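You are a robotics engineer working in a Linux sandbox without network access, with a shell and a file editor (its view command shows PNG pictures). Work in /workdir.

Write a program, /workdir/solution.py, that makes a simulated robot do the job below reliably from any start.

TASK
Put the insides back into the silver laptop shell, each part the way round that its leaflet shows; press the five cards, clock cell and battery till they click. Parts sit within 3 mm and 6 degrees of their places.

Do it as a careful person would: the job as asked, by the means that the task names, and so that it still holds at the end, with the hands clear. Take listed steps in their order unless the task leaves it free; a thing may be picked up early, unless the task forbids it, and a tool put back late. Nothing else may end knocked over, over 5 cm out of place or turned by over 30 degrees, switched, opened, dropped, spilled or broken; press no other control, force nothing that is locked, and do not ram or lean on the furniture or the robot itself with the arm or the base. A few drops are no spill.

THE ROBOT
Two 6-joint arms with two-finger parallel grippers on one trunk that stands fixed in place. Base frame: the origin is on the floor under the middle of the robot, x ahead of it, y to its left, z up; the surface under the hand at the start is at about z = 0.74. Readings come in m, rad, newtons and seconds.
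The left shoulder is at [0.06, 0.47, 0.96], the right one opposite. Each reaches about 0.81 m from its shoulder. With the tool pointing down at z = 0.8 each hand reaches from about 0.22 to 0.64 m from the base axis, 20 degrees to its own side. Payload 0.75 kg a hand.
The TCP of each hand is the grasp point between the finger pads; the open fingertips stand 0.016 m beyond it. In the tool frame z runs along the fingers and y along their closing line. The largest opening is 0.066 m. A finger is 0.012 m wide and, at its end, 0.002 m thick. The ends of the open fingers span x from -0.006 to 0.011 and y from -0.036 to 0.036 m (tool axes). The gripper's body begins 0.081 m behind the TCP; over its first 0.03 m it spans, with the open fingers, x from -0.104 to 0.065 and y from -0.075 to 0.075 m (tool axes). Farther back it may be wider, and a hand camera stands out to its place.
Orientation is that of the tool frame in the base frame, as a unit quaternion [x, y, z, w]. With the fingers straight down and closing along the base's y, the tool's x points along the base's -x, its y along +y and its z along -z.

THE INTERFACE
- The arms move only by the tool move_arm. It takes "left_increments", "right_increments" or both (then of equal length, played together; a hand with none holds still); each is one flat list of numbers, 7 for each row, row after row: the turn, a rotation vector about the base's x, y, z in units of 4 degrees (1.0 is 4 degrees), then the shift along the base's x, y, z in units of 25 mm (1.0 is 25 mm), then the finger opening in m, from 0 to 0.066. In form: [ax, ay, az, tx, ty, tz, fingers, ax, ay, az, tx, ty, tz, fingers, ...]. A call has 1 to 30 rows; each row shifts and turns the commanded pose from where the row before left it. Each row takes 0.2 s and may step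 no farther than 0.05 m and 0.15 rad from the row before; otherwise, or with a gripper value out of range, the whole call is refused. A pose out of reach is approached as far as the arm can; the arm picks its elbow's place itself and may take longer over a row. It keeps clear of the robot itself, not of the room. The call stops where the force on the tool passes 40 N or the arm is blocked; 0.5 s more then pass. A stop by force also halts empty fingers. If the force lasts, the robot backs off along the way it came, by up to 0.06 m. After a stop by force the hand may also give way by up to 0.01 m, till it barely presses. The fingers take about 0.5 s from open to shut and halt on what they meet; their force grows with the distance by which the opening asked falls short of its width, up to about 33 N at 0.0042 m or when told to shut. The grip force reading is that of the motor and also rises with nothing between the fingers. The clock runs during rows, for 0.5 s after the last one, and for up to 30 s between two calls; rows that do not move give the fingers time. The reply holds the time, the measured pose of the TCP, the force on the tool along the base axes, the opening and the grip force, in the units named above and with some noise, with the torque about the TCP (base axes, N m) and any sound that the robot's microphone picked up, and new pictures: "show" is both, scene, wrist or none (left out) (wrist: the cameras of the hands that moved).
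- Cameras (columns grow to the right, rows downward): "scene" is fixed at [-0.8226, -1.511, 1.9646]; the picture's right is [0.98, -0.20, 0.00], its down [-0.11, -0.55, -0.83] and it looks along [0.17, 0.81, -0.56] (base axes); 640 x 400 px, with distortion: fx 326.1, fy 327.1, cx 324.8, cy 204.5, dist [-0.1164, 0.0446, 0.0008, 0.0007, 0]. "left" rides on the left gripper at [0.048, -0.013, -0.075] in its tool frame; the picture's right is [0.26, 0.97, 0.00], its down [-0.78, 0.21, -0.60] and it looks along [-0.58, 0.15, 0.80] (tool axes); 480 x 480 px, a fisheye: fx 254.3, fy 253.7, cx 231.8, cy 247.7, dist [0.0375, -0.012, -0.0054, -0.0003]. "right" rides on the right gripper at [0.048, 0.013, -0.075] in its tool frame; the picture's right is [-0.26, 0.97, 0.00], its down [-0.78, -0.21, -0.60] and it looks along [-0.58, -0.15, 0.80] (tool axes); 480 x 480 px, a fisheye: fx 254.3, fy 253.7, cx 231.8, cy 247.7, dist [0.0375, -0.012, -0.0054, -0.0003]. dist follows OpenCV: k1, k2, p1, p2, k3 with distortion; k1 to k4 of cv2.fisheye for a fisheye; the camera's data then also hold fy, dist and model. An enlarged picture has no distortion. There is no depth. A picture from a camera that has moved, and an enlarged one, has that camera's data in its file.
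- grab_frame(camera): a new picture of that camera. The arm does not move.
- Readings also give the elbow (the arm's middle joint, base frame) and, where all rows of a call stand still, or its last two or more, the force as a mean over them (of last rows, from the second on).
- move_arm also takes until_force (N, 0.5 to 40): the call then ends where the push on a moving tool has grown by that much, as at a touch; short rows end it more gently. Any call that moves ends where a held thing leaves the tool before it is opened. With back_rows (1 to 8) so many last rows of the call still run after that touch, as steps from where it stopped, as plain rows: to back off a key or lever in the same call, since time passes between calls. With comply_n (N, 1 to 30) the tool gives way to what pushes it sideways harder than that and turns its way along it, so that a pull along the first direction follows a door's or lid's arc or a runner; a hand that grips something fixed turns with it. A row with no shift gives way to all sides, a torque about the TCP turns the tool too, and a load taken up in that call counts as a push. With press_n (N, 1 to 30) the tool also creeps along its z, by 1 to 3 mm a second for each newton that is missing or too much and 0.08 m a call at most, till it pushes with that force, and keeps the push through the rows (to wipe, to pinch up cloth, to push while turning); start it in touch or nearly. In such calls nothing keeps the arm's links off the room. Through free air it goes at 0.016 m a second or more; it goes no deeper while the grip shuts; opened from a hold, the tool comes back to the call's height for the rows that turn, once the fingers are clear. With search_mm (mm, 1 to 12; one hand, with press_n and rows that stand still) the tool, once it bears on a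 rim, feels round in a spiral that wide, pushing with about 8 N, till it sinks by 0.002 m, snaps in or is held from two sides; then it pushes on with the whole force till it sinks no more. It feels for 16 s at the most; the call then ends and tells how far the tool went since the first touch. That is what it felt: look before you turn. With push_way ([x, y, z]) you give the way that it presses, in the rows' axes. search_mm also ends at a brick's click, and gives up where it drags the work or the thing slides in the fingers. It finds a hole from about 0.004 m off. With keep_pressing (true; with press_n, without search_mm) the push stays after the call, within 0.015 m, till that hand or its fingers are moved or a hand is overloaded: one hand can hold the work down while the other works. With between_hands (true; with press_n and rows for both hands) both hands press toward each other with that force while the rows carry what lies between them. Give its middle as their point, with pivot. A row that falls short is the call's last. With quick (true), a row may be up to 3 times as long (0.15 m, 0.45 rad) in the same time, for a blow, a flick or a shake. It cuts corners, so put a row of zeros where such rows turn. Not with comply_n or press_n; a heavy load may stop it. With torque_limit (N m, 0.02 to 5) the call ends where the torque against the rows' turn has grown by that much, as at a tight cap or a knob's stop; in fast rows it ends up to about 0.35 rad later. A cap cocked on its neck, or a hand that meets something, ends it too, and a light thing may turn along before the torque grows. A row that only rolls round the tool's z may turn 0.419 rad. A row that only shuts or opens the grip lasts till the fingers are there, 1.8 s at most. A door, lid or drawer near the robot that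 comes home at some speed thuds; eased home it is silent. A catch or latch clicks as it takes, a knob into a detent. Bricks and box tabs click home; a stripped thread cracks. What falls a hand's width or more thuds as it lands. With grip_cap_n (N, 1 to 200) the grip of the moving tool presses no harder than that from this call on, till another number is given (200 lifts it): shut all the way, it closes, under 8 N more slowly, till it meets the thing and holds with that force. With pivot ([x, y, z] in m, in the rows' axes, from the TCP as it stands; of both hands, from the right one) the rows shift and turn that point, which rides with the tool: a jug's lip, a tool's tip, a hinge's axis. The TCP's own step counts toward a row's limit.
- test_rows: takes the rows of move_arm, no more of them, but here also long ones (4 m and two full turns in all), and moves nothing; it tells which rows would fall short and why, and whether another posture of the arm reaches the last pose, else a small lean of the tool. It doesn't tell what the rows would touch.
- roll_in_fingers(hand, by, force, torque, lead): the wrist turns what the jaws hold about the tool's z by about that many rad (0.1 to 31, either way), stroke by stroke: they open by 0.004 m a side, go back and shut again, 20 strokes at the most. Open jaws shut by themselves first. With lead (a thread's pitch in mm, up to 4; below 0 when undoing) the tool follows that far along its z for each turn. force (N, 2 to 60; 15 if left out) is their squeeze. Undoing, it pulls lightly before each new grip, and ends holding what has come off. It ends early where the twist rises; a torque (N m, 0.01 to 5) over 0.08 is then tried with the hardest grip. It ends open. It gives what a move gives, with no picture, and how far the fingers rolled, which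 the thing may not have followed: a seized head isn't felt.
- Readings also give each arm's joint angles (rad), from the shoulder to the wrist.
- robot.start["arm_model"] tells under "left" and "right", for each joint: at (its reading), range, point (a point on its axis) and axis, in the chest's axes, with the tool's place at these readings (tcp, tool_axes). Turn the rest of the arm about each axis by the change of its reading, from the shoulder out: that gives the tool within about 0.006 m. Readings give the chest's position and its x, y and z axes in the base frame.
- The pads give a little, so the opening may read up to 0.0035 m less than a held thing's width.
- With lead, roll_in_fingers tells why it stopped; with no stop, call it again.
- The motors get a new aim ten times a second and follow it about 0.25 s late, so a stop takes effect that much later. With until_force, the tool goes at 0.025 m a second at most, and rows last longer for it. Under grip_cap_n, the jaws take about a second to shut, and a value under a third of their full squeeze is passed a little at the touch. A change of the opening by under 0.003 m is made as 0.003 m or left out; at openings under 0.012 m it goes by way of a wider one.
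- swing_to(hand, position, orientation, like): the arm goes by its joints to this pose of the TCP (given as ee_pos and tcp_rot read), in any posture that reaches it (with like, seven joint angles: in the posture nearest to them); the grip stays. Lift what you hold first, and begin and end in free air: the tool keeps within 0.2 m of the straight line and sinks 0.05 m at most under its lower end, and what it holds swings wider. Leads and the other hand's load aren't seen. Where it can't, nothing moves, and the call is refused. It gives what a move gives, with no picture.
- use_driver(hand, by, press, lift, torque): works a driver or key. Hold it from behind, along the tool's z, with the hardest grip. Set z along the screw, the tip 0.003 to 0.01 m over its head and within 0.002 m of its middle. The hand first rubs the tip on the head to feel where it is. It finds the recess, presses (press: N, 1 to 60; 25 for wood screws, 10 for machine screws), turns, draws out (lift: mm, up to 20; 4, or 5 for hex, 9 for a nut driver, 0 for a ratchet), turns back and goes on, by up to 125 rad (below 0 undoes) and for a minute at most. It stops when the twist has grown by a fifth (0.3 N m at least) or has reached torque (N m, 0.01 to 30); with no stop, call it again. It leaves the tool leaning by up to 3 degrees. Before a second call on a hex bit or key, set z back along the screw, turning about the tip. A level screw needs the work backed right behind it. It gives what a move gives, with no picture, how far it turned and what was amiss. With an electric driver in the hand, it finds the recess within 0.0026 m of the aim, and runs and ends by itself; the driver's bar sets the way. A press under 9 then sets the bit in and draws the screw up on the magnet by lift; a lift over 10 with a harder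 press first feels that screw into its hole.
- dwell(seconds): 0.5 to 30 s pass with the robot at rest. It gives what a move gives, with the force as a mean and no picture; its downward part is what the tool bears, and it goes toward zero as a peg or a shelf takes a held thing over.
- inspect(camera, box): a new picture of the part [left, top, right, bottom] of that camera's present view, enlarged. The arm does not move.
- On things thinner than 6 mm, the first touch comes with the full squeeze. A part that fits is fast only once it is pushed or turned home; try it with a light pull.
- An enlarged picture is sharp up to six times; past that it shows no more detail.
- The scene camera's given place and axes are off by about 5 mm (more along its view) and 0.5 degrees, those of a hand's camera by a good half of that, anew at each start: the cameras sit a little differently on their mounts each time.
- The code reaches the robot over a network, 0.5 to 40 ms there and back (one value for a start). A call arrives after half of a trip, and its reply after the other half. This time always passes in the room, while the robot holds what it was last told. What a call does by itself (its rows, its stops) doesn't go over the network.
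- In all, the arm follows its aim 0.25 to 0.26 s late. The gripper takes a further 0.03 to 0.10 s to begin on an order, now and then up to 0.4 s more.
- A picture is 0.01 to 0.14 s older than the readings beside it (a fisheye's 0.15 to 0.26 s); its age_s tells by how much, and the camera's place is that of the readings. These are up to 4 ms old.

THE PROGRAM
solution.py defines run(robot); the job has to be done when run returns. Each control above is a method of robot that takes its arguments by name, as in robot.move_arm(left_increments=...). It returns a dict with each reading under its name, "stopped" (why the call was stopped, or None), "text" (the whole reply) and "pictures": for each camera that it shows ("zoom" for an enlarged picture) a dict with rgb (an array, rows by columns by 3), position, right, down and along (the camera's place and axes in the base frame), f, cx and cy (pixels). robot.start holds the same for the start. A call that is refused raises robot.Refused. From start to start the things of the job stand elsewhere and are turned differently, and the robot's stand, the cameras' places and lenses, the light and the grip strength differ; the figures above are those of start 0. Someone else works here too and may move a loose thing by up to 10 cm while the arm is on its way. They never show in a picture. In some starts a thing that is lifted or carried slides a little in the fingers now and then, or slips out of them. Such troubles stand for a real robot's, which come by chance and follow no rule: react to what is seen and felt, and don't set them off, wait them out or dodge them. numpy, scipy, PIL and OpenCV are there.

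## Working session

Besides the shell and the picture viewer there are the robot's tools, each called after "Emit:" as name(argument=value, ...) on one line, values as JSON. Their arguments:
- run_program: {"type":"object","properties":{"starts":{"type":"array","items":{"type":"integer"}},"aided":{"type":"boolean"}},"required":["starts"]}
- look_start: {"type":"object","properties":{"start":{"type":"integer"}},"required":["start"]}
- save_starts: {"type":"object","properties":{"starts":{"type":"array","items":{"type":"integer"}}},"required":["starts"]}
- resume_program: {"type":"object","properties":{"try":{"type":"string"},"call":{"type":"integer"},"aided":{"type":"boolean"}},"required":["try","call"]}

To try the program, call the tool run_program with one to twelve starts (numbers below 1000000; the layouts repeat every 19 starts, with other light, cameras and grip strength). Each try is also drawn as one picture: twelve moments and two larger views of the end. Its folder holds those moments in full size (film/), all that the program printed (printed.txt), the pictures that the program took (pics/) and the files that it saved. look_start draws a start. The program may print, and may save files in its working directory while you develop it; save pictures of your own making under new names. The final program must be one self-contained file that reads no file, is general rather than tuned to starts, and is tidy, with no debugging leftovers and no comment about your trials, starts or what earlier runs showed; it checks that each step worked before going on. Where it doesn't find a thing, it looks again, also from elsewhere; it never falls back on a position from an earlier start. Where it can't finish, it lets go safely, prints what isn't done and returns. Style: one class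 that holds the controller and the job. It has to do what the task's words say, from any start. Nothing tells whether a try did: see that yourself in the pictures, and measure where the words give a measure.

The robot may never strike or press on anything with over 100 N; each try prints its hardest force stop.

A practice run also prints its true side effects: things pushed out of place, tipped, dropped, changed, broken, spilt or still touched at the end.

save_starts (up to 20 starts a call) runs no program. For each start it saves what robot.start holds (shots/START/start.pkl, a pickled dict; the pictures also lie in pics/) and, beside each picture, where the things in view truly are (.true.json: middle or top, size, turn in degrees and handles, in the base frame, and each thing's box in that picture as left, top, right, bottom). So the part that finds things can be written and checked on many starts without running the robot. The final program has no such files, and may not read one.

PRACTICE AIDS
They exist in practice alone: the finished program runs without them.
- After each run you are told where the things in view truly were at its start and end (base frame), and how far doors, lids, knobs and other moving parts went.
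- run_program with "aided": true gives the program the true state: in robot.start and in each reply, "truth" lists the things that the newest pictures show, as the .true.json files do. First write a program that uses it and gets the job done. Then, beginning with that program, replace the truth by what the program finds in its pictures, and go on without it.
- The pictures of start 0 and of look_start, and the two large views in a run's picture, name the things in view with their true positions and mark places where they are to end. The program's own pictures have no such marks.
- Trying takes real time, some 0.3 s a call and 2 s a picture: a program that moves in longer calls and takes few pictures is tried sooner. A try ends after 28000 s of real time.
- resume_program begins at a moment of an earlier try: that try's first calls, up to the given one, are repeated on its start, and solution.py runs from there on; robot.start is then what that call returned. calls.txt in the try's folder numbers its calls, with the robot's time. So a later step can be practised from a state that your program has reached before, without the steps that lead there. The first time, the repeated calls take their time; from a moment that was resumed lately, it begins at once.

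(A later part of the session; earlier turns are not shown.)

```bash
cd /workdir; cat src/m_motion.py src/n_look.py
```

```text
WIDEST = .066
TABLE = .74
TIP = pose((.003, 0, .0165))
LENS = {'left': np.array([.045, -.013, -.0915]), 'right': np.array([.045, .013, -.0915])}
LANDMARKS = MM * np.array([(-115, 80, 8), (110, 85, 8), (-115, -25, 8), (135, -90, 8), (55, -80, 8), (45, 45, 8), (-80, -95, 8)])
POSTURES = (0, 5), (0, -20), (0, 42), (70, 18), (140, -8), (-70, 30), (-140, -8), (0, 30), (35, 42)
ERROR_SPREAD = np.r_[np.tile([.02, .01, .01, .04, .04, .04, .003, .003, .003, .006, .006, .006], 2), .1, .1, .001, .0002, .0002, .2]
SWEEP = (.29, .13), (.48, .11), (.67, .11), (.67, .32), (.48, .32), (.29, .32), (.29, .53), (.48, .53), (.67, .53)
# Points of the gripper, and the heights over which each of them may pass behind the face of the robot's stand.
BULK = MM * np.array([(x, j * y, z) for x, y, z in ((-107, 75, -97), (62, 75, -97), (-60, 100, -100), (60, 100, -100), (-45, 89, -65),
                                                    (45, 89, -65), (-60, 0, -50), (58, 0, -50), (0, 30, 0)) for j in SIDES])
STAND, OVER_STAND = .153, np.repeat([.835, .93], [8, 10])
PARKED = {hand: pose((.3, SHOULDER[hand][1], .93), tool_axes(0)) for hand in HANDS}


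class LaptopAssembler:
    """Puts the parts back into the laptop. A step that does not work out raises a RuntimeError and is tried anew."""

    def __init__(self, robot):
        self.robot = robot
        self.reading = robot.start
        self.troubles = RuntimeError, ValueError, cv2.error, robot.Refused
        self.offsets = {hand: np.zeros(6) for hand in HANDS}
        self.mount = {hand: np.eye(4) for hand in HANDS}
        self.optics = {hand: (picture['f'], (picture['cx'], picture['cy']), self.lens(hand, picture))
                       for hand in HANDS for picture in [robot.start['pictures'][hand]]}
        self.table = TABLE
        self.shell = SimpleNamespace(kind='shell', solids=SHAPES['shell'], pose=None)
        self.parts = []
        for kind, base, x, y, z, yaw in STEPS:
            base = next(thing for thing in (self.shell, *self.parts) if thing.kind == base)
            self.parts.append(SimpleNamespace(kind=kind, solids=SHAPES[kind], pose=None, base=base, placed=False, clicked=False,
                                              trouble='its turn did not come', lying=None,
                                              home=flat(x * MM, y * MM, z * MM, yaw * DEG)))
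        self.clutter = []
        self.mat = None
        self.clicks = 0
        self.held = {hand: None for hand in HANDS}
        self.light = {hand: 0 for hand in HANDS}
        self.blur = {hand: 5 * MM for hand in HANDS}
        self.opening = {hand: WIDEST for hand in HANDS}
        self.aim = {hand: self.joints(hand) + slack(hand, self.joints(hand))[0] for hand in HANDS}

    # Moving. All poses are those of the point between the fingertips.

    def joints(self, hand):
        rough = np.array(self.reading[hand + '_joint angles'])[[0, 1, 3, 4, 5, 6]] * MIRROR[hand]
        tool = pose(self.reading[hand + '_ee_pos'], Rotation.from_quat(self.reading[hand + '_tcp_rot']).as_matrix())
        fine = backward(hand, tool, rough)
        return fine if np.abs(fine - rough).max() < .03 else rough

    def tip(self, hand):
        return forward(hand, self.joints(hand) + self.offsets[hand])[0] @ TIP

    def solve(self, hand, tip, near=None):
        return backward(hand, tip @ inverse(TIP), near) - self.offsets[hand]

    def line(self, hand, goals, pace, start=None, near=None):
        """Joint angles along straight lines through the goals, one set for each row."""
        start, path = (self.tip(hand), [self.joints(hand)]) if start is None else (start, [near])
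        for goal in goals:
            step = difference(goal, start)
            count = int(max(norm(step[:3]) / pace, norm(step[3:]) / min(.11, 10 * pace))) + 1
            for share in np.arange(1, count + 1) / count:
                path.append(self.solve(hand, nudged(start, step * share), path[-1]))
                if np.isnan(path[-1]).any():
                    raise RuntimeError('out of reach')
            start = goal
        return path[1:]

    def play(self, hand, path, push=None, opening=None, wait=0, free=True, **options):
        """Follows joint angles, aiming ahead by the joints' sag and friction and by the force to push with."""
        if opening is not None:
            self.opening[hand] = float(np.clip(opening, 0, WIDEST))
        start = before = self.joints(hand)
        sense, aims = np.zeros(6), []
        for q, force in zip(path, np.broadcast_to(np.zeros(3) if push is None else push, (len(path), 3))):
            sense = np.clip(sense + (q - before) / .0007, -1, 1)
            sag, band = slack(hand, q)
            aims.append(q + sag + band * sense + force @ forward(hand, q)[1][:3] / STIFFNESS)
            before = q
        stopped = self.send(hand, aims + [aims[-1] if aims else self.aim[hand]] * wait, options)
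        q = self.joints(hand)
        sag, band = slack(hand, q)
        if free and not stopped:
            slid = (q - start) * sense > .0015
            lead = self.aim[hand] - q - sag
            self.aim[hand] = self.aim[hand] + .7 * (np.where(slid, band * sense, np.clip(lead, -band, band)) - lead)
        return stopped

    def send(self, hand, aims, options):
        rows, before = [], forward(hand, self.aim[hand])[0]
        for aim in aims:
            after = forward(hand, aim)[0]
            step = difference(after, before)
            count = int(max(norm(step[:3]) / .048, norm(step[3:]) / .145)) + 1
            rows += [[*step[3:] / count / (4 * DEG), *step[:3] / count / .025, self.opening[hand]]] * count
            before = after
        for first in range(0, len(rows), 30):
            increments = [float(value) for row in rows[first:first + 30] for value in row]
            self.reading = self.robot.move_arm(**{hand + '_increments': increments}, **options)
            self.clicks += any(sound in self.reading['text'] for sound in ('snap', 'click'))
            if self.reading['stopped']:
                self.aim[hand] = self.joints(hand)
                if self.held[hand] and 'left the tool' in self.reading['stopped']:
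                    self.lose(hand)
                return self.reading['stopped']
        self.aim[hand] = aims[-1]

    def move(self, hand, *goals, pace=.02, **options):
        return self.play(hand, self.line(hand, goals, pace), **options)

    def steering(self, hand, goal):
        """What the held part, or else the fingertips, lack to a goal in x, y, z and turn, and the joint steps for each of these.
        The shoulder does the upright part, and the wrist, which has the least friction, the rest."""
        place = self.tip(hand) @ self.held[hand].place if self.held[hand] else self.tip(hand)
        tool, jacobian = forward(hand, self.joints(hand) + self.offsets[hand])
        jacobian[:3] += np.cross(jacobian[3:].T, (place - tool)[:3, 3]).T
        steps, rows = np.eye(6)[:, [1, 3, 4, 5]], [0, 1, 2, 5]
        return difference(goal, place)[rows], steps @ np.linalg.inv((jacobian @ steps)[rows])

    def bearing(self, hand):
        """The upward force that the shoulder feels, its own friction included."""
        force = np.array(self.reading.get(hand + '_mean force', self.reading[hand + '_ft_force']))
        lever = apply(self.tip(hand), (0, 0, -HAND)) - SHOULDER[hand]
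        return force[2] - lever[2] * (force[:2] @ lever[:2]) / (lever[:2] @ lever[:2])

    def hover(self, hand, tip):
        """Comes down slowly to a pose; gives the bearing beyond which the hand can be taken to touch something."""
        self.move(hand, tip, pace=.004, wait=2)
        return self.bearing(hand) + 2.5

    def lower(self, hand, goal, stop, rim, touch):
        """Lets the hand down to a height over a goal, or till it touches, and gives the height reached.
        It is lined up with the goal by the time that it passes the height of a rim."""
        patience = 5
        for _ in range(40):
            miss, steps = self.steering(hand, goal)
            height = -miss[2]
            if height < stop + .4 * MM or self.bearing(hand) > touch:
                break
            sink = min(height - stop, max(1.1 * MM, (height - (rim if height > rim - 1.5 * MM else max(stop, 0))) / 2))
            if height < rim - 1.5 * MM and self.held[hand]:
                miss *= 0
            elif patience and rim < height < rim + 2.5 * MM and norm(miss[:2]) + .02 * abs(miss[3]) > .45 * MM:
                sink, patience = 0, patience - 1
            self.send(hand, [self.aim[hand] + steps @ (miss * (.7, .7, 0, .7) - (0, 0, sink, 0))] * 3, {})
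        return height

    def hop(self, hand, goal, rise):
        """Lifts the hand a little and leaves it ready to come down toward a goal."""
        miss, steps = self.steering(hand, goal)
        aim = self.aim[hand] + steps @ (miss * (1, 1, 0, 1) + (0, 0, rise, 0))
        over = aim + steps[:, 2] * 1.5 * MM - 2 * slack(hand, self.joints(hand))[1] * (0, 1, 0, 0, 0, 0)
        self.send(hand, [over, over, (over + aim) / 2, aim, aim, aim], {})

    def allowed(self, hand, tips, margin=.02):
        """Whether the arm reaches poses with its gripper clear of the table and of the robot's own stand."""
        bulk = apply(tips, BULK)
        return ((bulk[..., :4, 2].min(-1) > self.table + .028) & np.all((bulk[..., 0] > STAND) | (bulk[..., 2] > OVER_STAND), -1)
                & (leeway(self.solve(hand, tips)) > margin))

    def raised(self, hand, tip, height):
        """A pose with the hand and its load above a height, drawn in as far as the arm's reach needs."""
        hold = self.held[hand]
        lowest = np.vstack([*fingers(tip, self.opening[hand]), *([apply(tip @ hold.place, corners(hold.part.solids))] if hold else [])])
        inward = unit((SHOULDER[hand] - tip[:3, 3]) * (1, 1, 0))
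        for back in np.arange(0, .15, .005):
            goal = shifted(tip, UP * max(0, height - lowest[:, 2].min()) + inward * back)
            if leeway(self.solve(hand, goal)) > -.01:
                return goal
        return tip

    def arc(self, hand, start, goal, first, height):
        """Joint angles along a straight line above a height, with the wrist turning the way that its joints allow."""
        last = self.solve(hand, goal)
        if np.isnan(last).any():
            raise RuntimeError('out of reach')
        count = int(max(norm(goal[:3, 3] - start[:3, 3]) / .035, np.abs(last - first).max() / .12)) + 1
        path = []
        for share in np.arange(1, count + 1) / count:
            q = first + share * (last - first)
            axes = forward(hand, q + self.offsets[hand])[0][:3, :3]
            straight = self.solve(hand, self.raised(hand, pose(start[:3, 3] + share * (goal - start)[:3, 3], axes), height), q)
            path.append(straight if leeway(straight) > -.01 else q)
        return path

    def travel(self, hand, goal, **options):
        """Takes a hand to a pose, above everything on the table and with the other hand out of the way."""
        other = HANDS[hand == 'left']
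        if norm(self.tip(other)[:2, 3] - goal[:2, 3]) < .36 and norm(self.tip(other)[:3, 3] - PARKED[other][:3, 3]) > .05:
            self.travel(other, PARKED[other])
        start = self.tip(hand)
        step = difference(goal, start)
        if norm(step[:2]) < .012 and norm(step[3:]) < .15:
            return self.move(hand, goal, **options)
        route, hold = np.linspace(start[:2, 3], goal[:2, 3], 20), self.held[hand]
        reach = .12 + (norm(corners(hold.part.solids)).max() if hold else .08)
        height = max([self.table + (.042 if hold else .075)] + [
            apply(thing.pose, corners(thing.solids))[:, 2].max() + .018 for thing in self.things(*self.clutter)
            if norm(route - thing.pose[:2, 3]).min() < reach])
        first, last = (self.raised(hand, tip, height) for tip in (start, goal))
        path = self.line(hand, [first], .015) if first[2, 3] > start[2, 3] else []
        path += self.arc(hand, first, last, path[-1] if path else self.joints(hand), height)
        path += self.line(hand, [goal], .015, last, path[-1]) if last[2, 3] > goal[2, 3] else []
        if self.play(hand, path, **options):
            raise RuntimeError('the %s arm was stopped on its way' % hand)

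    # Looking.

    def lens(self, hand, picture):
        """The pose of a picture's camera relative to the fingertips, before calibration."""
        axes = np.transpose([picture['right'], picture['down'], picture['along']])
        return pose(LENS[hand], forward(hand, self.joints(hand))[0][:3, :3].T @ axes)

    def snapshot(self, hand, point, size):
        """An enlarged view round a point from where the hand is now."""
        (focal, centre, lens), tip = self.optics[hand], self.tip(hand)
        ray = apply(inverse(tip @ self.mount[hand] @ lens), point)
        half = np.clip(focal * np.arctan(size / 2 / norm(ray)), 45, 200)
        middle = centre + unit(ray[:2]) * focal * np.arctan2(norm(ray[:2]), ray[2])
        middle = np.clip(middle, half, 480 - half)
        picture = self.robot.inspect(camera=hand, box=[int(edge) for edge in (*(middle - half), *(middle + half))])['pictures']['zoom']
        joints, given = self.joints(hand), self.lens(hand, picture)
        view = make_view(picture, tip @ self.mount[hand] @ given, self.light[hand])
        view.hand, view.joints, view.given, view.point, self.light[hand] = hand, joints, given, point, view.light
        return hide(view, fingers(tip, self.reading[hand + '_finger_gap'], self.blur[hand]))

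    def look(self, point, size, hands=HANDS, distance=.12, wish=None, tilt=.15):
        """Moves a hand's camera over a point and takes a view. `wish` is a heading, from straight out, and a lean."""
        options = []
        for hand in hands:
            outward = np.arctan2(*(point - SHOULDER[hand])[1::-1])
            wished = tool_axes(outward + wish[0] * DEG, wish[1] * DEG) if wish else None
            for heading in outward + np.radians([0, 35, -35, 70, -70, 105, -105, 140, -140]):
                for lean in np.radians([-20, -8, 5, 18, 30, 42]):
                    axes = tool_axes(heading, lean)
                    ray = axes @ (-np.sin(tilt), 0, np.cos(tilt))
                    tip = point - axes @ LENS[hand] - ray * max(distance, size * .9)
                    tip = pose(tip + ray / ray[2] * max(0, self.table + .058 - tip[2]), axes)
                    if self.allowed(hand, tip, .05):
                        travel = norm(self.solve(hand, tip) - self.joints(hand))
                        options.append((norm(turn_vector(axes @ wished.T)) if wish else np.arccos(-ray[2]) + .1 * travel, hand, tip))
        if not options:
            raise RuntimeError('no place to look from')
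        _, hand, tip = min(options, key=lambda option: option[0])
        self.travel(hand, tip, wait=3, opening=WIDEST)
        return self.snapshot(hand, point, size)

    def find_shell(self, hand):
        """A first view of the whole shell, and the shell's pose in it."""
        for x, y in ((.39, .04), (.45, -.1), (.45, .18), (.3, 0)):
            point = np.array([x, y, self.table + .006])
            view = self.look(point, .42, [hand], tilt=.1)
            fits = [fit(SHAPES['shell'], flat(x, y, self.table, yaw + half), [view], [.02] * 3 + [.06] * 3, .025)
                    for _, x, y, yaw in search('shell', survey(view, point, .33, .003), 3) for half in (0, np.pi)]
            best = max(fits, key=lambda found: found.quality * found.count)
            if best.quality > .65 and best.count > 120:
                return view, best
        raise RuntimeError('the shell was not found')

    def calibrate(self):
        """Finds the shell, the joints' offsets and the cameras' mounts from views of the shell in many postures."""
        sightings, errors = [], np.zeros(30)
        for hand in HANDS:
            sightings.append(self.find_shell(hand))
            origin = self.shell.pose if hand != HANDS[0] else flat(*sightings[0][1].pose[:2, 3], TABLE, yaw_of(sightings[0][1].pose))
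            errors = self.adjust(sightings, errors * (np.arange(30) < 24), origin)
            marks = apply(self.shell.pose, LANDMARKS)
            marks = marks[np.argsort(norm(marks - SHOULDER[hand]))]
            for mark, wish in zip(marks[[1, 0, 2, 3, 0, 1, 0, 4, 2]], POSTURES):
                view = self.look(mark, .16, [hand], wish=wish)
                found = fit(SHAPES['shell'], self.shell.pose, [view], [.005] * 3 + [.02] * 3, 3 * MM + 2.5 * self.blur[hand])
                if found.quality > .65 and found.count > 80:
                    sightings.append((view, found))
                    errors = self.adjust(sightings, errors, origin)
                    self.blur[hand] = max(.5 * MM, .65 * self.blur[hand])
            if self.blur[hand] > .6 * MM:
                raise RuntimeError('the %s arm could not be calibrated' % hand)

    def adjust(self, sightings, errors, origin):
        """Solves for both arms' joint offsets and camera mounts and for the shell's shift from `origin`."""
        measured = []
        for view, found in sightings:
            camera = inverse(found.pose) @ view.camera
            focus = pose(camera[:3, 3] - camera[:3, 2] * camera[2, 3] / camera[2, 2])
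            lever = np.eye(6)
            lever[:3, 3:] = np.cross(focus[:3, 3], np.eye(3))
            spread = lever @ np.linalg.inv(found.information + np.eye(6)) @ lever.T + np.diag([.3 * MM] * 3 + [.0015] * 3) ** 2
            measured.append((view, inverse(camera) @ focus, inverse(focus), np.linalg.inv(np.linalg.cholesky(spread))))

        def unpack(values, hand):
            first, place = 12 * HANDS.index(hand), pose(LENS[hand])
            return values[first:first + 6], nudged(place, values[first + 6:first + 12]) @ inverse(place)

        def misses(values):
            arms, shell = {hand: unpack(values, hand) for hand in HANDS}, inverse(nudged(origin, values[24:]))
            return np.concatenate([values / ERROR_SPREAD] + [
                weight @ difference(back @ shell @ forward(view.hand, view.joints + arms[view.hand][0])[0] @ TIP
                                    @ arms[view.hand][1] @ view.given @ focus, np.eye(4))
                for view, focus, back, weight in measured])

        errors = least_squares(misses, errors, loss='soft_l1', f_scale=2, x_scale=.001, ftol=1e-4).x
        for hand in HANDS:
            self.offsets[hand], self.mount[hand] = unpack(errors, hand)
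        self.shell.pose = nudged(origin, errors[24:])
        self.table = self.shell.pose[2, 3]
        return errors
```

```bash
cd /workdir; cat src/o_find.py src/p_plan.py
```

```text
    # Finding the parts.

    def things(self, *without):
        """Everything that is known to lie on the table."""
        without = [*without, *(hold.part for hold in self.held.values() if hold)]
        return [thing for thing in (self.shell, *self.parts, *self.clutter)
                if thing.pose is not None and all(thing is not other for other in without)]

    def masked(self, views, part):
        """The views without what stands in front of a part, and without the brackets that could be taken for its edges."""
        low = corners(part.solids)[:, 2].min() + part.pose[2, 3]
        bodies = [apply(thing.pose, corners([solid])) for thing in self.things(part) for solid in thing.solids
                  if thing.pose[2, 3] > low + MM or thing.kind == 'hinge'
                  or thing is self.shell and solid.colour == part.solids[0].colour]
        return [hide(view, bodies) for view in views]

    def recognise(self, kind, guess, views, error, method=fit):
        """The best fit of a kind of part near a guess, whichever way round it lies."""
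        doubt = doubts(kind, error, .004, .1 if kind == 'pipe' else .03, .1)
        length, width, _ = np.ptp(corners(SHAPES[kind]), axis=0)
        turns = 1 if kind in EQUAL_TURNS or 'upright' in kind else 4 if abs(length - width) < .0045 else 2
        fits = [method(SHAPES[kind], guess @ flat(0, 0, 0, 2 * np.pi * k / turns), views, doubt, error) for k in range(turns)]
        return max(fits, key=lambda found: found.quality + .02 * (found is fits[0]))

    def spot(self, part, views):
        """Seeks a part in wide views, passing over the places where other parts are known to be."""
        candidates = [(*candidate, view) for view in views for candidate in search(part.kind, view.plan)]
        others = [other for other in self.things(part) if other.kind == part.kind or other.kind in THIN and part.kind in THIN]
        tried, best = [other.pose[:2, 3] for other in others], None
        for score, x, y, yaw, view in sorted(candidates, key=lambda candidate: -candidate[0]):
            if score < .33 or best and score < best.score or len(tried) > len(others) + 5:
                break
            if any(norm(spot - (x, y)) < .02 for spot in tried) or cv2.pointPolygonTest(self.mat, (x, y), True) < -.06:
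                continue
            tried.append(np.array([x, y]))
            point, eye = np.array([x, y, view.point[2]]), view.camera[:3, 3]
            near = sorted((other for other in views if np.abs(project(other, point) - 240).max() < 220),
                          key=lambda other: unit(point - other.camera[:3, 3])[2])[:3]
            under = self.surface(point, part)
            for z in (under, self.table + PEDESTAL) if part.kind in THIN and under > self.table else (under,):
                middle = eye + (point - eye) * (eye[2] - z - part.solids[0].high) / (eye[2] - point[2])
                found = self.recognise(part.kind, flat(*middle[:2], z, yaw), near, .005)
                found.score = score * min(1, found.quality / .75)
                if found.quality > .45 and (not best or (found.score, found.quality) > (best.score, best.quality)):
                    best = found
        if best and best.score > (.5 if part.kind == 'cell' else .36):
            part.pose = best.pose
            return True
        return False

    def surface(self, point, *without):
        """The height of whatever lies under a point."""
        heights = self.table + np.arange(0, .03, .001)
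        free = clearance(np.array([[(*point[:2], z)] for z in heights]), self.things(*without)) > 0
        return heights[np.argmax(free)]

    def overview(self, x, y):
        view = self.look(np.array([x, y, self.table + .008]), .38, [HANDS[int(y < 0)]], distance=.3, tilt=0)
        view.plan = survey(view, view.point, .19, .001)
        return view

    def sweep(self):
        """Looks over the whole table and finds the parts that are not in their places."""
        views = [self.overview(x, y * side) for side in SIDES for x, y in SWEEP]
        self.chart(views)
        loose = [part for part in self.parts if not part.placed and not part.lying]
        for part in loose:
            part.pose = None
        for part in sorted(loose, key=lambda part: -norm(corners(part.solids)).max()):
            self.spot(part, views)

    def chart(self, views):
        """Finds the mat, the pink pads and the leaflet."""
        step, origin = .004, np.array([.1, -.8])
        shares, total = np.zeros((2, 400, 400)), np.full((400, 400), 1e-9)
        for view in views:
            plan = survey(view, np.array([.9, 0, self.table]), .8, step)
            ground = np.dstack([*np.meshgrid(*(origin[:, None] + np.arange(400) * step)), np.full((400, 400), self.table)])
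            weight = plan.seen * unit(ground - view.camera[:3, 3])[..., 2] ** 16
            shares += weight * [plan.likeness['mat'], plan.likeness['pink']]
            total += weight

        def patches(mask, size):
            mask = cv2.morphologyEx(np.uint8(mask), cv2.MORPH_OPEN, np.ones((size, size)))
            outlines = cv2.findContours(mask, cv2.RETR_EXTERNAL, cv2.CHAIN_APPROX_SIMPLE)[0]
            return [origin + outline[:, 0] * step for outline in outlines if cv2.contourArea(outline) > 200]

        def thing(kind, outline, slabs):
            outline = cv2.convexHull(np.float32(outline))[:, 0] / MM
            solids = join(prism(outline + (back, 0), 0, high, 'white') for back, high in slabs)
            return SimpleNamespace(kind=kind, solids=solids, pose=flat(0, 0, self.table))

        mat, pink = shares / total > .35
        self.mat = cv2.convexHull(np.float32(np.vstack(patches(mat, 7))))
        inside = cv2.fillConvexPoly(np.zeros((400, 400), np.uint8), np.int32((self.mat - origin) / step), 1) > 0
        pink = cv2.morphologyEx(np.uint8(pink & inside), cv2.MORPH_CLOSE, np.ones((5, 5))) > 0
        high = PEDESTAL / MM if all(part.placed for part in self.parts if part.kind in THIN) else 5.5
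        self.clutter = [thing('pad', cv2.boxPoints(cv2.minAreaRect(np.float32(outline))), [(0, high)]) for outline in patches(pink, 3)]
        self.clutter += [thing('leaflet', outline, [(.3 * high - 12, high) for high in range(40, 360, 40)])
                         for outline in patches(inside & ~mat & ~pink & (total > 1e-6), 17) if outline[:, 0].min() > .6]

    # Planning.

    def strain(self, hand, tips, blind=False):
        """How awkward poses are for an arm and for its camera; infinite where it cannot take them."""
        above = flat(0, 0, .03) @ tips
        spare = np.minimum(leeway(self.solve(hand, tips)), leeway(self.solve(hand, above)) + .05)
        slant = np.arccos(tips[..., 2, :3] @ unit(LENS[hand]))
        cost = .08 / np.maximum(spare, .01) + np.square(np.maximum(0, slant / DEG - 40) / 15)
        return np.where((spare > .05) & (blind | (slant < 63 * DEG)) & self.allowed(hand, tips), cost, np.inf)

    def crowding(self, part, place, options):
        """The cost of each grip on a part at a place, from the room that the fingers have there."""
        room = clearance(apply(place, options.points), self.things(part))
        return np.where(room > .1 * MM, .8 * MM / (np.maximum(room, 0) + .5 * MM), np.inf)

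    def strains(self, places, options):
        """The strain by place, hand and grip."""
        return np.stack([self.strain(hand, places[..., None, :, :] @ options.tips, options.rough) for hand in HANDS], -2)

    def efforts(self, part, place, options):
        return self.strains(place, options) + self.crowding(part, place, options)

    def free_places(self, part):
        """Poses where a part could be put down for a while, on the mat or on the shell's floor."""
        spots = [(x, y, 0) for x in np.arange(-.45, .46, .03) for y in np.arange(-.33, .34, .03) if abs(x) > .2 or abs(y) > .14]
        spots += [(x, y, .004) for x in np.arange(-.16, .17, .02) for y in np.arange(-.093, .1, .0155)]
        spots = [spot for spot in spots for x, y, _ in [apply(self.shell.pose, spot)]
                 if .23 < x < .68 and cv2.pointPolygonTest(self.mat, (x, y), True) > .045]
        places = self.shell.pose @ np.array([flat(*spot, yaw * DEG) for spot in spots for yaw in range(0, 360, 30)])
        points = apply(places, footprint(part.solids, max(.008, norm(corners(part.solids)).max() / 5))) - UP * .02
        fittings = SimpleNamespace(solids=self.shell.solids[1:], pose=self.shell.pose)
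        free = clearance(points, [fittings, *self.things(part, self.shell)]) > .007
        return places[free & ((np.repeat(np.array(spots)[:, 2], 12) > 0) | (clearance(points, [self.shell]) > .007))]

    def tow_path(self, part, place):
        return np.array([nudged(part.pose, difference(place, part.pose) * share) for share in (.15, .4, .7, 1)])

    def tow_places(self, part):
        """Poses that a part can be dragged to in a straight line."""
        paths = np.array([self.tow_path(part, nudged(part.pose, (x, y, 0, 0, 0, yaw * DEG))) for x in np.arange(-.14, .03, .02)
                          for y in np.arange(-.24, .25, .03) for yaw in range(-60, 61, 15)])
        points = apply(paths, footprint(part.solids, .02)) - UP * .02
        return paths[clearance(points, self.things(part)).min(1) > .006, -1]

    def route(self, part, options, taking, away=None):
        """The cheapest next leg of a part's way: a hand, a grip, and the place to put it down at (None for its own).
        With `away` it is only to be put aside, far from that point."""
        rough, homes = options.rough[0], [part.home @ flat(0, 0, 0, yaw * DEG) for yaw in EQUAL_TURNS.get(part.kind, [0])]
        aside, towed, detour = rough or away is not None, rough and part.kind in TOWING, 6 if part.kind in THIN else 3
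        costs = taking + np.array([self.efforts(part, part.base.pose @ home, options) for home in homes]) + (np.inf if aside else 0)
        turned, hand, grip = np.unravel_index(costs.argmin(), costs.shape)
        best = SimpleNamespace(cost=costs.min(), hand=HANDS[hand], grip=grip, relay=None, home=homes[turned])
        places = [] if best.cost < detour + 2 else self.tow_places(part) if towed else self.free_places(part)
        if away is not None:
            places = places[(norm(places[:, :3, 3] - away) > .27) & (places[:, 2, 3] < self.table + .002)]
        if len(places):
            later = grips(part.kind)
            giving = np.min([self.efforts(part, part.base.pose @ home, later) for home in homes], 0)
            giving = np.minimum(giving, 8 if aside and np.isfinite(giving).any() else np.inf) + later.costs
            hopes = np.concatenate([(self.strains(some, options) + taking).min((1, 2)) + (self.strains(some, later) + giving).min((1, 2))
                                    for some in np.array_split(places, len(places) // 40 + 1)])
            for count, index in enumerate(np.argsort(hopes)[:300]):
                if hopes[index] + detour >= best.cost or count > 20 and best.relay is not None:
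                    break
                place = places[index]
                costs = taking + self.efforts(part, shifted(place, UP * 1.5 * MM * (part.kind in THIN)), options)
                cost = costs.min() + (self.efforts(part, place, later) + giving).min() + detour
                if cost < best.cost:
                    hand, grip = np.unravel_index(costs.argmin(), costs.shape)
                    best = SimpleNamespace(cost=cost, hand=HANDS[hand], grip=grip, relay=place)
        best.tip, best.width, best.rough, best.towed = options.tips[best.grip], options.widths[best.grip], rough, towed
        return best

    def plan(self, part, away=None):
        """How to take a part and where to, if at all. One that cannot be pinched well is first brought nearer with a rough grip."""
        for rough in (False, True):
            options = grips(part.kind, rough)
            taking = self.efforts(part, part.pose, options) + options.costs
            keep = np.flatnonzero(np.isfinite(taking).any(0))
            if len(keep):
                options = SimpleNamespace(**{key: values[keep] for key, values in vars(options).items()})
                leg = self.route(part, options, taking[:, keep], away)
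                if np.isfinite(leg.cost):
                    return leg
```

```bash
cd /workdir; cat src/q_handle.py
```

```text
    # Taking parts and putting them down.

    def middle(self, part, place=None):
        return apply(part.pose if place is None else place, UP * part.solids[0].high)

    def span(self, part):
        return .03 + 2 * norm(corners(part.solids)[:, :2]).max()

    def examine(self, part, wish=None):
        """Takes a close look at a part where it is thought to be; gives the view if it is there."""
        views = self.masked([self.look(self.middle(part), self.span(part) + .08 * bool(part.lying), wish=wish)], part)
        found = self.recognise(part.kind, part.pose, views, .005, refit)
        if found.quality > .55:
            self.update(part, found.pose)
            return views[0]

    def update(self, thing, place):
        """Notes a new pose of a thing, and of the parts that it holds."""
        change = place @ inverse(thing.pose)
        for part in [part for part in self.parts if part.base is thing and part.placed]:
            self.update(part, change @ part.pose)
        thing.pose = place

    def locate(self, part):
        """Finds a part: where it was last seen, else round about there, else anywhere on the table."""
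        if part.pose is not None and (self.examine(part) or part.lying and self.examine(part, (60, 10))):
            return
        if part.lying:
            self.flatten(part, part.lying.pose)
        if part.pose is not None and self.spot(part, [self.overview(*part.pose[:2, 3])]) and self.examine(part):
            return
        self.sweep()
        if part.pose is None or not self.examine(part):
            raise RuntimeError('it was not found')

    def pair_off(self, part):
        """Of two like parts that are both loose, gives each the place that is its own or, if they are alike, the nearer one."""
        twins = [other for other in self.parts if other.kind == part.kind and not other.placed and other.pose is not None]
        if len(twins) < 2:
            return
        if part.kind == 'hinge':
            swap = 0
            for wish in (0, 5), (70, 15), (-70, 15):
                for twin, sign in zip(twins, (1, -1)):
                    view = self.examine(twin, wish)
                    if view:
                        swap += sign * handedness(view, twin.pose)
                    else:
                        self.locate(twin)
                if abs(swap) > 4:
                    break
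        else:
            first, second = ((twin.base.pose @ twin.home - twin.pose)[:2, 3] for twin in twins)
            apart = (twins[0].pose - twins[1].pose)[:2, 3]
            swap = -apart @ (first - second + apart) * (part.kind == 'speaker')
        if swap > 0:
            twins[0].pose, twins[1].pose = twins[1].pose, twins[0].pose

    def follow_shell(self, point):
        """Measures the shell near a point; where it has moved far, finds it anew."""
        try:
            self.register(self.shell, [self.look(point, .24)])
        except RuntimeError:
            before = self.shell.pose
            view = self.look(before[:3, 3], .46)
            for _, x, y, yaw in search('shell', survey(view, view.point, .36, .003), 3):
                self.update(self.shell, flat(x, y, 0, wrap(2 * (yaw - yaw_of(before))) / 2) @ pose(UP * self.table, before[:3, :3]))
                with suppress(RuntimeError):
                    self.register(self.shell, [view])
                    return
            self.update(self.shell, before)

    def register(self, base, views):
        """Measures the shell or the board afresh near where the views look; gives its pose as it appears there."""
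        focus = pose(apply(inverse(base.pose), views[0].point) * (1, 1, 0))
        solids = [SimpleNamespace(**{**vars(solid), 'outline': solid.outline - focus[:2, 3]}) for solid in base.solids]
        for error in (2 * MM, 8 * MM):
            found = fit(solids, base.pose @ focus, self.masked(views, base), [error, error, .0015, .006, .006, 6 * error], 2 * error)
            if found.quality > .5 and found.count > 25:
                break
        else:
            raise RuntimeError('the %s is not where it was' % base.kind)
        change = inverse(base.pose @ focus) @ found.pose
        self.update(base, base.pose @ focus @ flat(*change[:2, 3], 0, yaw_of(change)) @ inverse(focus))
        return found.pose @ inverse(focus)

    def pinch(self, hand, part):
        self.play(hand, [], opening=0, wait=1, grip_cap_n=HANDLING[part.kind].squeeze)
        return self.reading[hand + '_finger_gap']

    def measure_hold(self, hand, error):
        """Looks how the held part lies in the fingers."""
        hold, tip = self.held[hand], self.tip(hand)
        view = self.snapshot(hand, self.middle(hold.part, tip @ hold.place), self.span(hold.part))
        found = refit(hold.part.solids, tip @ hold.place, [view], doubts(hold.part.kind, error, error, .08, .08), 2 * error)
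        if found.quality > .45:
            hold.place = inverse(tip) @ found.pose
        elif not hold.part.lying:
            raise RuntimeError('it is not in the fingers as it should be')

    def pick(self, part, leg):
        hand = leg.hand
        gaps = np.minimum(leg.width + MM * np.array([14, 10, 7, 5, 3.5]), WIDEST)
        rooms = clearance(apply(part.pose @ leg.tip, np.array([gripper(gap) for gap in gaps])) + UP * 2 * MM, self.things(part), 1.5 * MM)
        opening = max(gaps[rooms.argmax()], .012)
        depth = min(corners(part.solids)[:, 2].max() - leg.tip[2, 3], .014)
        self.travel(hand, shifted(part.pose @ leg.tip, UP * (depth + .014)), opening=opening, wait=3)
        view = self.snapshot(hand, self.middle(part), self.span(part))
        found = refit(part.solids, part.pose, self.masked([view], part), doubts(part.kind, .003, .002, .02, .04))
        if found.quality > .5:
            self.update(part, found.pose)
        elif not leg.rough:
            raise RuntimeError('it has moved')
        goal = part.pose @ leg.tip
        touch = self.hover(hand, shifted(goal, UP * max(depth + .003, .006)))
        if self.lower(hand, goal, 0, depth if opening < leg.width + .006 else -2 * MM, touch) < -MM:
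            self.hop(hand, goal, 3 * MM)
            self.lower(hand, goal, 0, -2 * MM, touch)
        gap = self.pinch(hand, part)
        if not leg.width - .008 < gap < leg.width + .005 or gap < .002:
            self.release(hand, opening)
            raise RuntimeError('the fingers missed it')
        place = inverse(self.tip(hand)) @ part.pose
        place[1, 3] = inverse(leg.tip)[1, 3]
        self.held[hand], part.placed = SimpleNamespace(part=part, place=place, width=min(leg.width, gap + .0035)), False

    def lose(self, hand):
        hold, self.held[hand] = self.held[hand], None
        place = self.tip(hand) @ hold.place
        hold.part.pose = flat(*place[:2, 3], self.surface(place[:3, 3], hold.part), yaw_of(place))
        raise RuntimeError('it slipped out of the fingers')

    def release(self, hand, opening=None):
        """Opens the fingers a little and draws them up."""
        hold, self.held[hand] = self.held[hand], None
        if hold:
            hold.part.pose = self.tip(hand) @ hold.place
        self.play(hand, [], opening=opening or max(hold.width + .0035, .012), wait=2, grip_cap_n=200)
        tip = self.tip(hand)
        self.move(hand, shifted(tip, UP * .006), pace=.002)
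        self.move(hand, self.raised(hand, self.tip(hand), tip[2, 3] + .03), pace=.01)

    def put_down(self, hand, place):
        self.travel(hand, shifted(place @ inverse(self.held[hand].place), UP * .012))
        self.lower(hand, place, -.01, 0, self.hover(hand, shifted(place @ inverse(self.held[hand].place), UP * .005)))
        self.release(hand)

    def insert(self, hand, home):
        """Brings the held part over its place, lines the two up by sight and feels it in."""
        hold = self.held[hand]
        part, handling = hold.part, HANDLING[hold.part.kind]
        target, part.clicks = part.base.pose @ home, self.clicks
        self.travel(hand, shifted(target @ inverse(hold.place), UP * .026), wait=3)
        self.measure_hold(hand, .002)
        view = self.snapshot(hand, target[:3, 3], self.span(part) + .04)
        view = hide(view, [apply(self.tip(hand) @ hold.place, corners([solid])) for solid in part.solids])
        goal = self.register(part.base, [view]) @ home
        touch = self.hover(hand, shifted(goal @ inverse(hold.place), UP * (handling.rim + 4.5 * MM)))
        height = top = self.lower(hand, goal, -.004, handling.rim, touch)
        depth = handling.rim - handling.drop
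        for count in range(1, 13):
            if height < handling.drop + .35 * depth or height < top - .7 * depth:
                break
            spot = nudged(goal, .3 * MM * np.sqrt(count) * np.array([np.cos(2.4 * count), np.sin(2.4 * count), 0, 0, 0, 0]))
            self.hop(hand, spot, 3.5 * MM)
            top, height = max(top, height), self.lower(hand, spot, -.004, height, touch)
        if part.lying:
            self.lay_down(hand)
        else:
            self.release(hand)

    def inspect(self, part):
        """Looks at a part and at what it sits on; tells whether it is in its place."""
        views, miss = [], inverse(part.base.pose @ part.home) @ part.pose
        seats = [flat(0, 0, 0, yaw * DEG) for yaw in EQUAL_TURNS.get(part.kind, [0])]
        seat = min(seats, key=lambda seat: abs(yaw_of(inverse(seat) @ miss)))
        for wish in None, (90, 20):
            view = self.look(self.middle(part), self.span(part) + .03, wish=wish)
            local = self.register(part.base, [view])
            views += self.masked([view], part)
            views[-1].camera = inverse(local @ part.home) @ view.camera
            fits = [method(part.solids, guess, views, doubts(part.kind, .003, .003, .08, .08), .005)
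                    for method, guess in ((fit, seat), (refit, miss))]
            found = max(fits, key=lambda found: found.quality * found.count)
            miss = found.pose if found.quality > .5 else miss
            askew = abs(yaw_of(inverse(seat) @ miss)) * (part.kind != 'cell')
            height = apply(miss, level(part.solids[0], 0))[:, 2].max()
            part.placed = (found.quality > .5 and norm(miss[:2, 3]) < 1.8 * MM and askew < 4 * DEG
                           and height < (3.4 if part.kind in CLICKING else 2.4) * MM)
            if part.placed or found.quality > .75 and norm(miss[:2, 3]) > 4 * MM:
                break
        self.update(part, part.base.pose @ part.home @ (flat(*miss[:2, 3], 0, yaw_of(miss)) if part.placed else miss))
        return part.placed

    def make_room(self, part):
        """Puts aside the loose part that lies nearest to one that is hemmed in."""
        point = part.pose[:3, 3]
        others = [other for other in self.parts if other is not part and not other.placed and other.kind in PINCHES
                  and other.pose is not None and norm(other.pose[:3, 3] - point) < .24]
        if not others:
            raise RuntimeError('there is no way to bring it to its place')
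        other = min(others, key=lambda other: norm(other.pose[:3, 3] - point))
        self.locate(other)
        self.fetch(other, point)

    def fetch(self, part, away=None):
        """One leg of a part's way: takes it and puts it in its place or, failing that, somewhere better."""
        leg = self.plan(part, away)
        if not leg:
            if away is not None:
                raise RuntimeError('the %s is in its way' % part.kind)
            return self.make_room(part)
        self.pick(part, leg)
        hand, hold = leg.hand, self.held[leg.hand]
        if leg.towed:
            self.move(hand, *flat(0, 0, .004) @ self.tow_path(part, leg.relay) @ inverse(hold.place), pace=.008)
            return self.release(hand)
        self.move(hand, shifted(self.tip(hand), UP * .02), pace=.005)
        if not leg.rough:
            self.measure_hold(hand, .003)
            options = ways(part.kind, [inverse(hold.place)], [hold.width], [0])
            leg = self.route(part, options, np.where(np.array(HANDS) == hand, 0, np.inf)[:, None], away)
        if not np.isfinite(leg.cost):
            self.put_down(hand, part.pose)
        elif leg.relay is not None:
            self.put_down(hand, leg.relay)
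        else:
            self.insert(hand, leg.home)
            self.inspect(part)

    def press(self, part):
        """Presses a part down with the shut fingers, harder and harder, until it clicks."""
        options = [part.pose @ pose(UP * corners(part.solids)[:, 2].max(), tool_axes(heading * DEG, lean * DEG))
                   for heading in range(0, 360, 30) for lean in range(-18, 49, 6)]
        tips = np.array([shifted(tip, UP * abs(tip[2, 0]) * 5 * MM) for tip in options])
        free = clearance(apply(tips, gripper(0)), self.things(part)) > 2 * MM
        costs = np.array([self.strain(hand, tips) + 4 * tips[:, 2, 0] ** 2 + np.where(free, 0, np.inf) for hand in HANDS])
        if not np.isfinite(costs).any():
            raise RuntimeError('it cannot be reached to press it')
        hand, tip = HANDS[costs.argmin() // len(tips)], tips[costs.argmin() % len(tips)]
        self.travel(hand, shifted(tip, UP * .02), opening=0, grip_cap_n=10)
        self.hover(hand, shifted(tip, UP * .003))
        for force in (8, 13, 19, 25, 30):
            stopped = self.send(hand, [self.aim[hand]] * 8, dict(press_n=force, push_way=[0, 0, -1]))
            part.clicked = self.clicks > part.clicks
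            if stopped or part.clicked:
                break
        self.move(hand, shifted(self.tip(hand), UP * .02), pace=.005)
        if not part.clicked:
            raise RuntimeError('it did not click')
```

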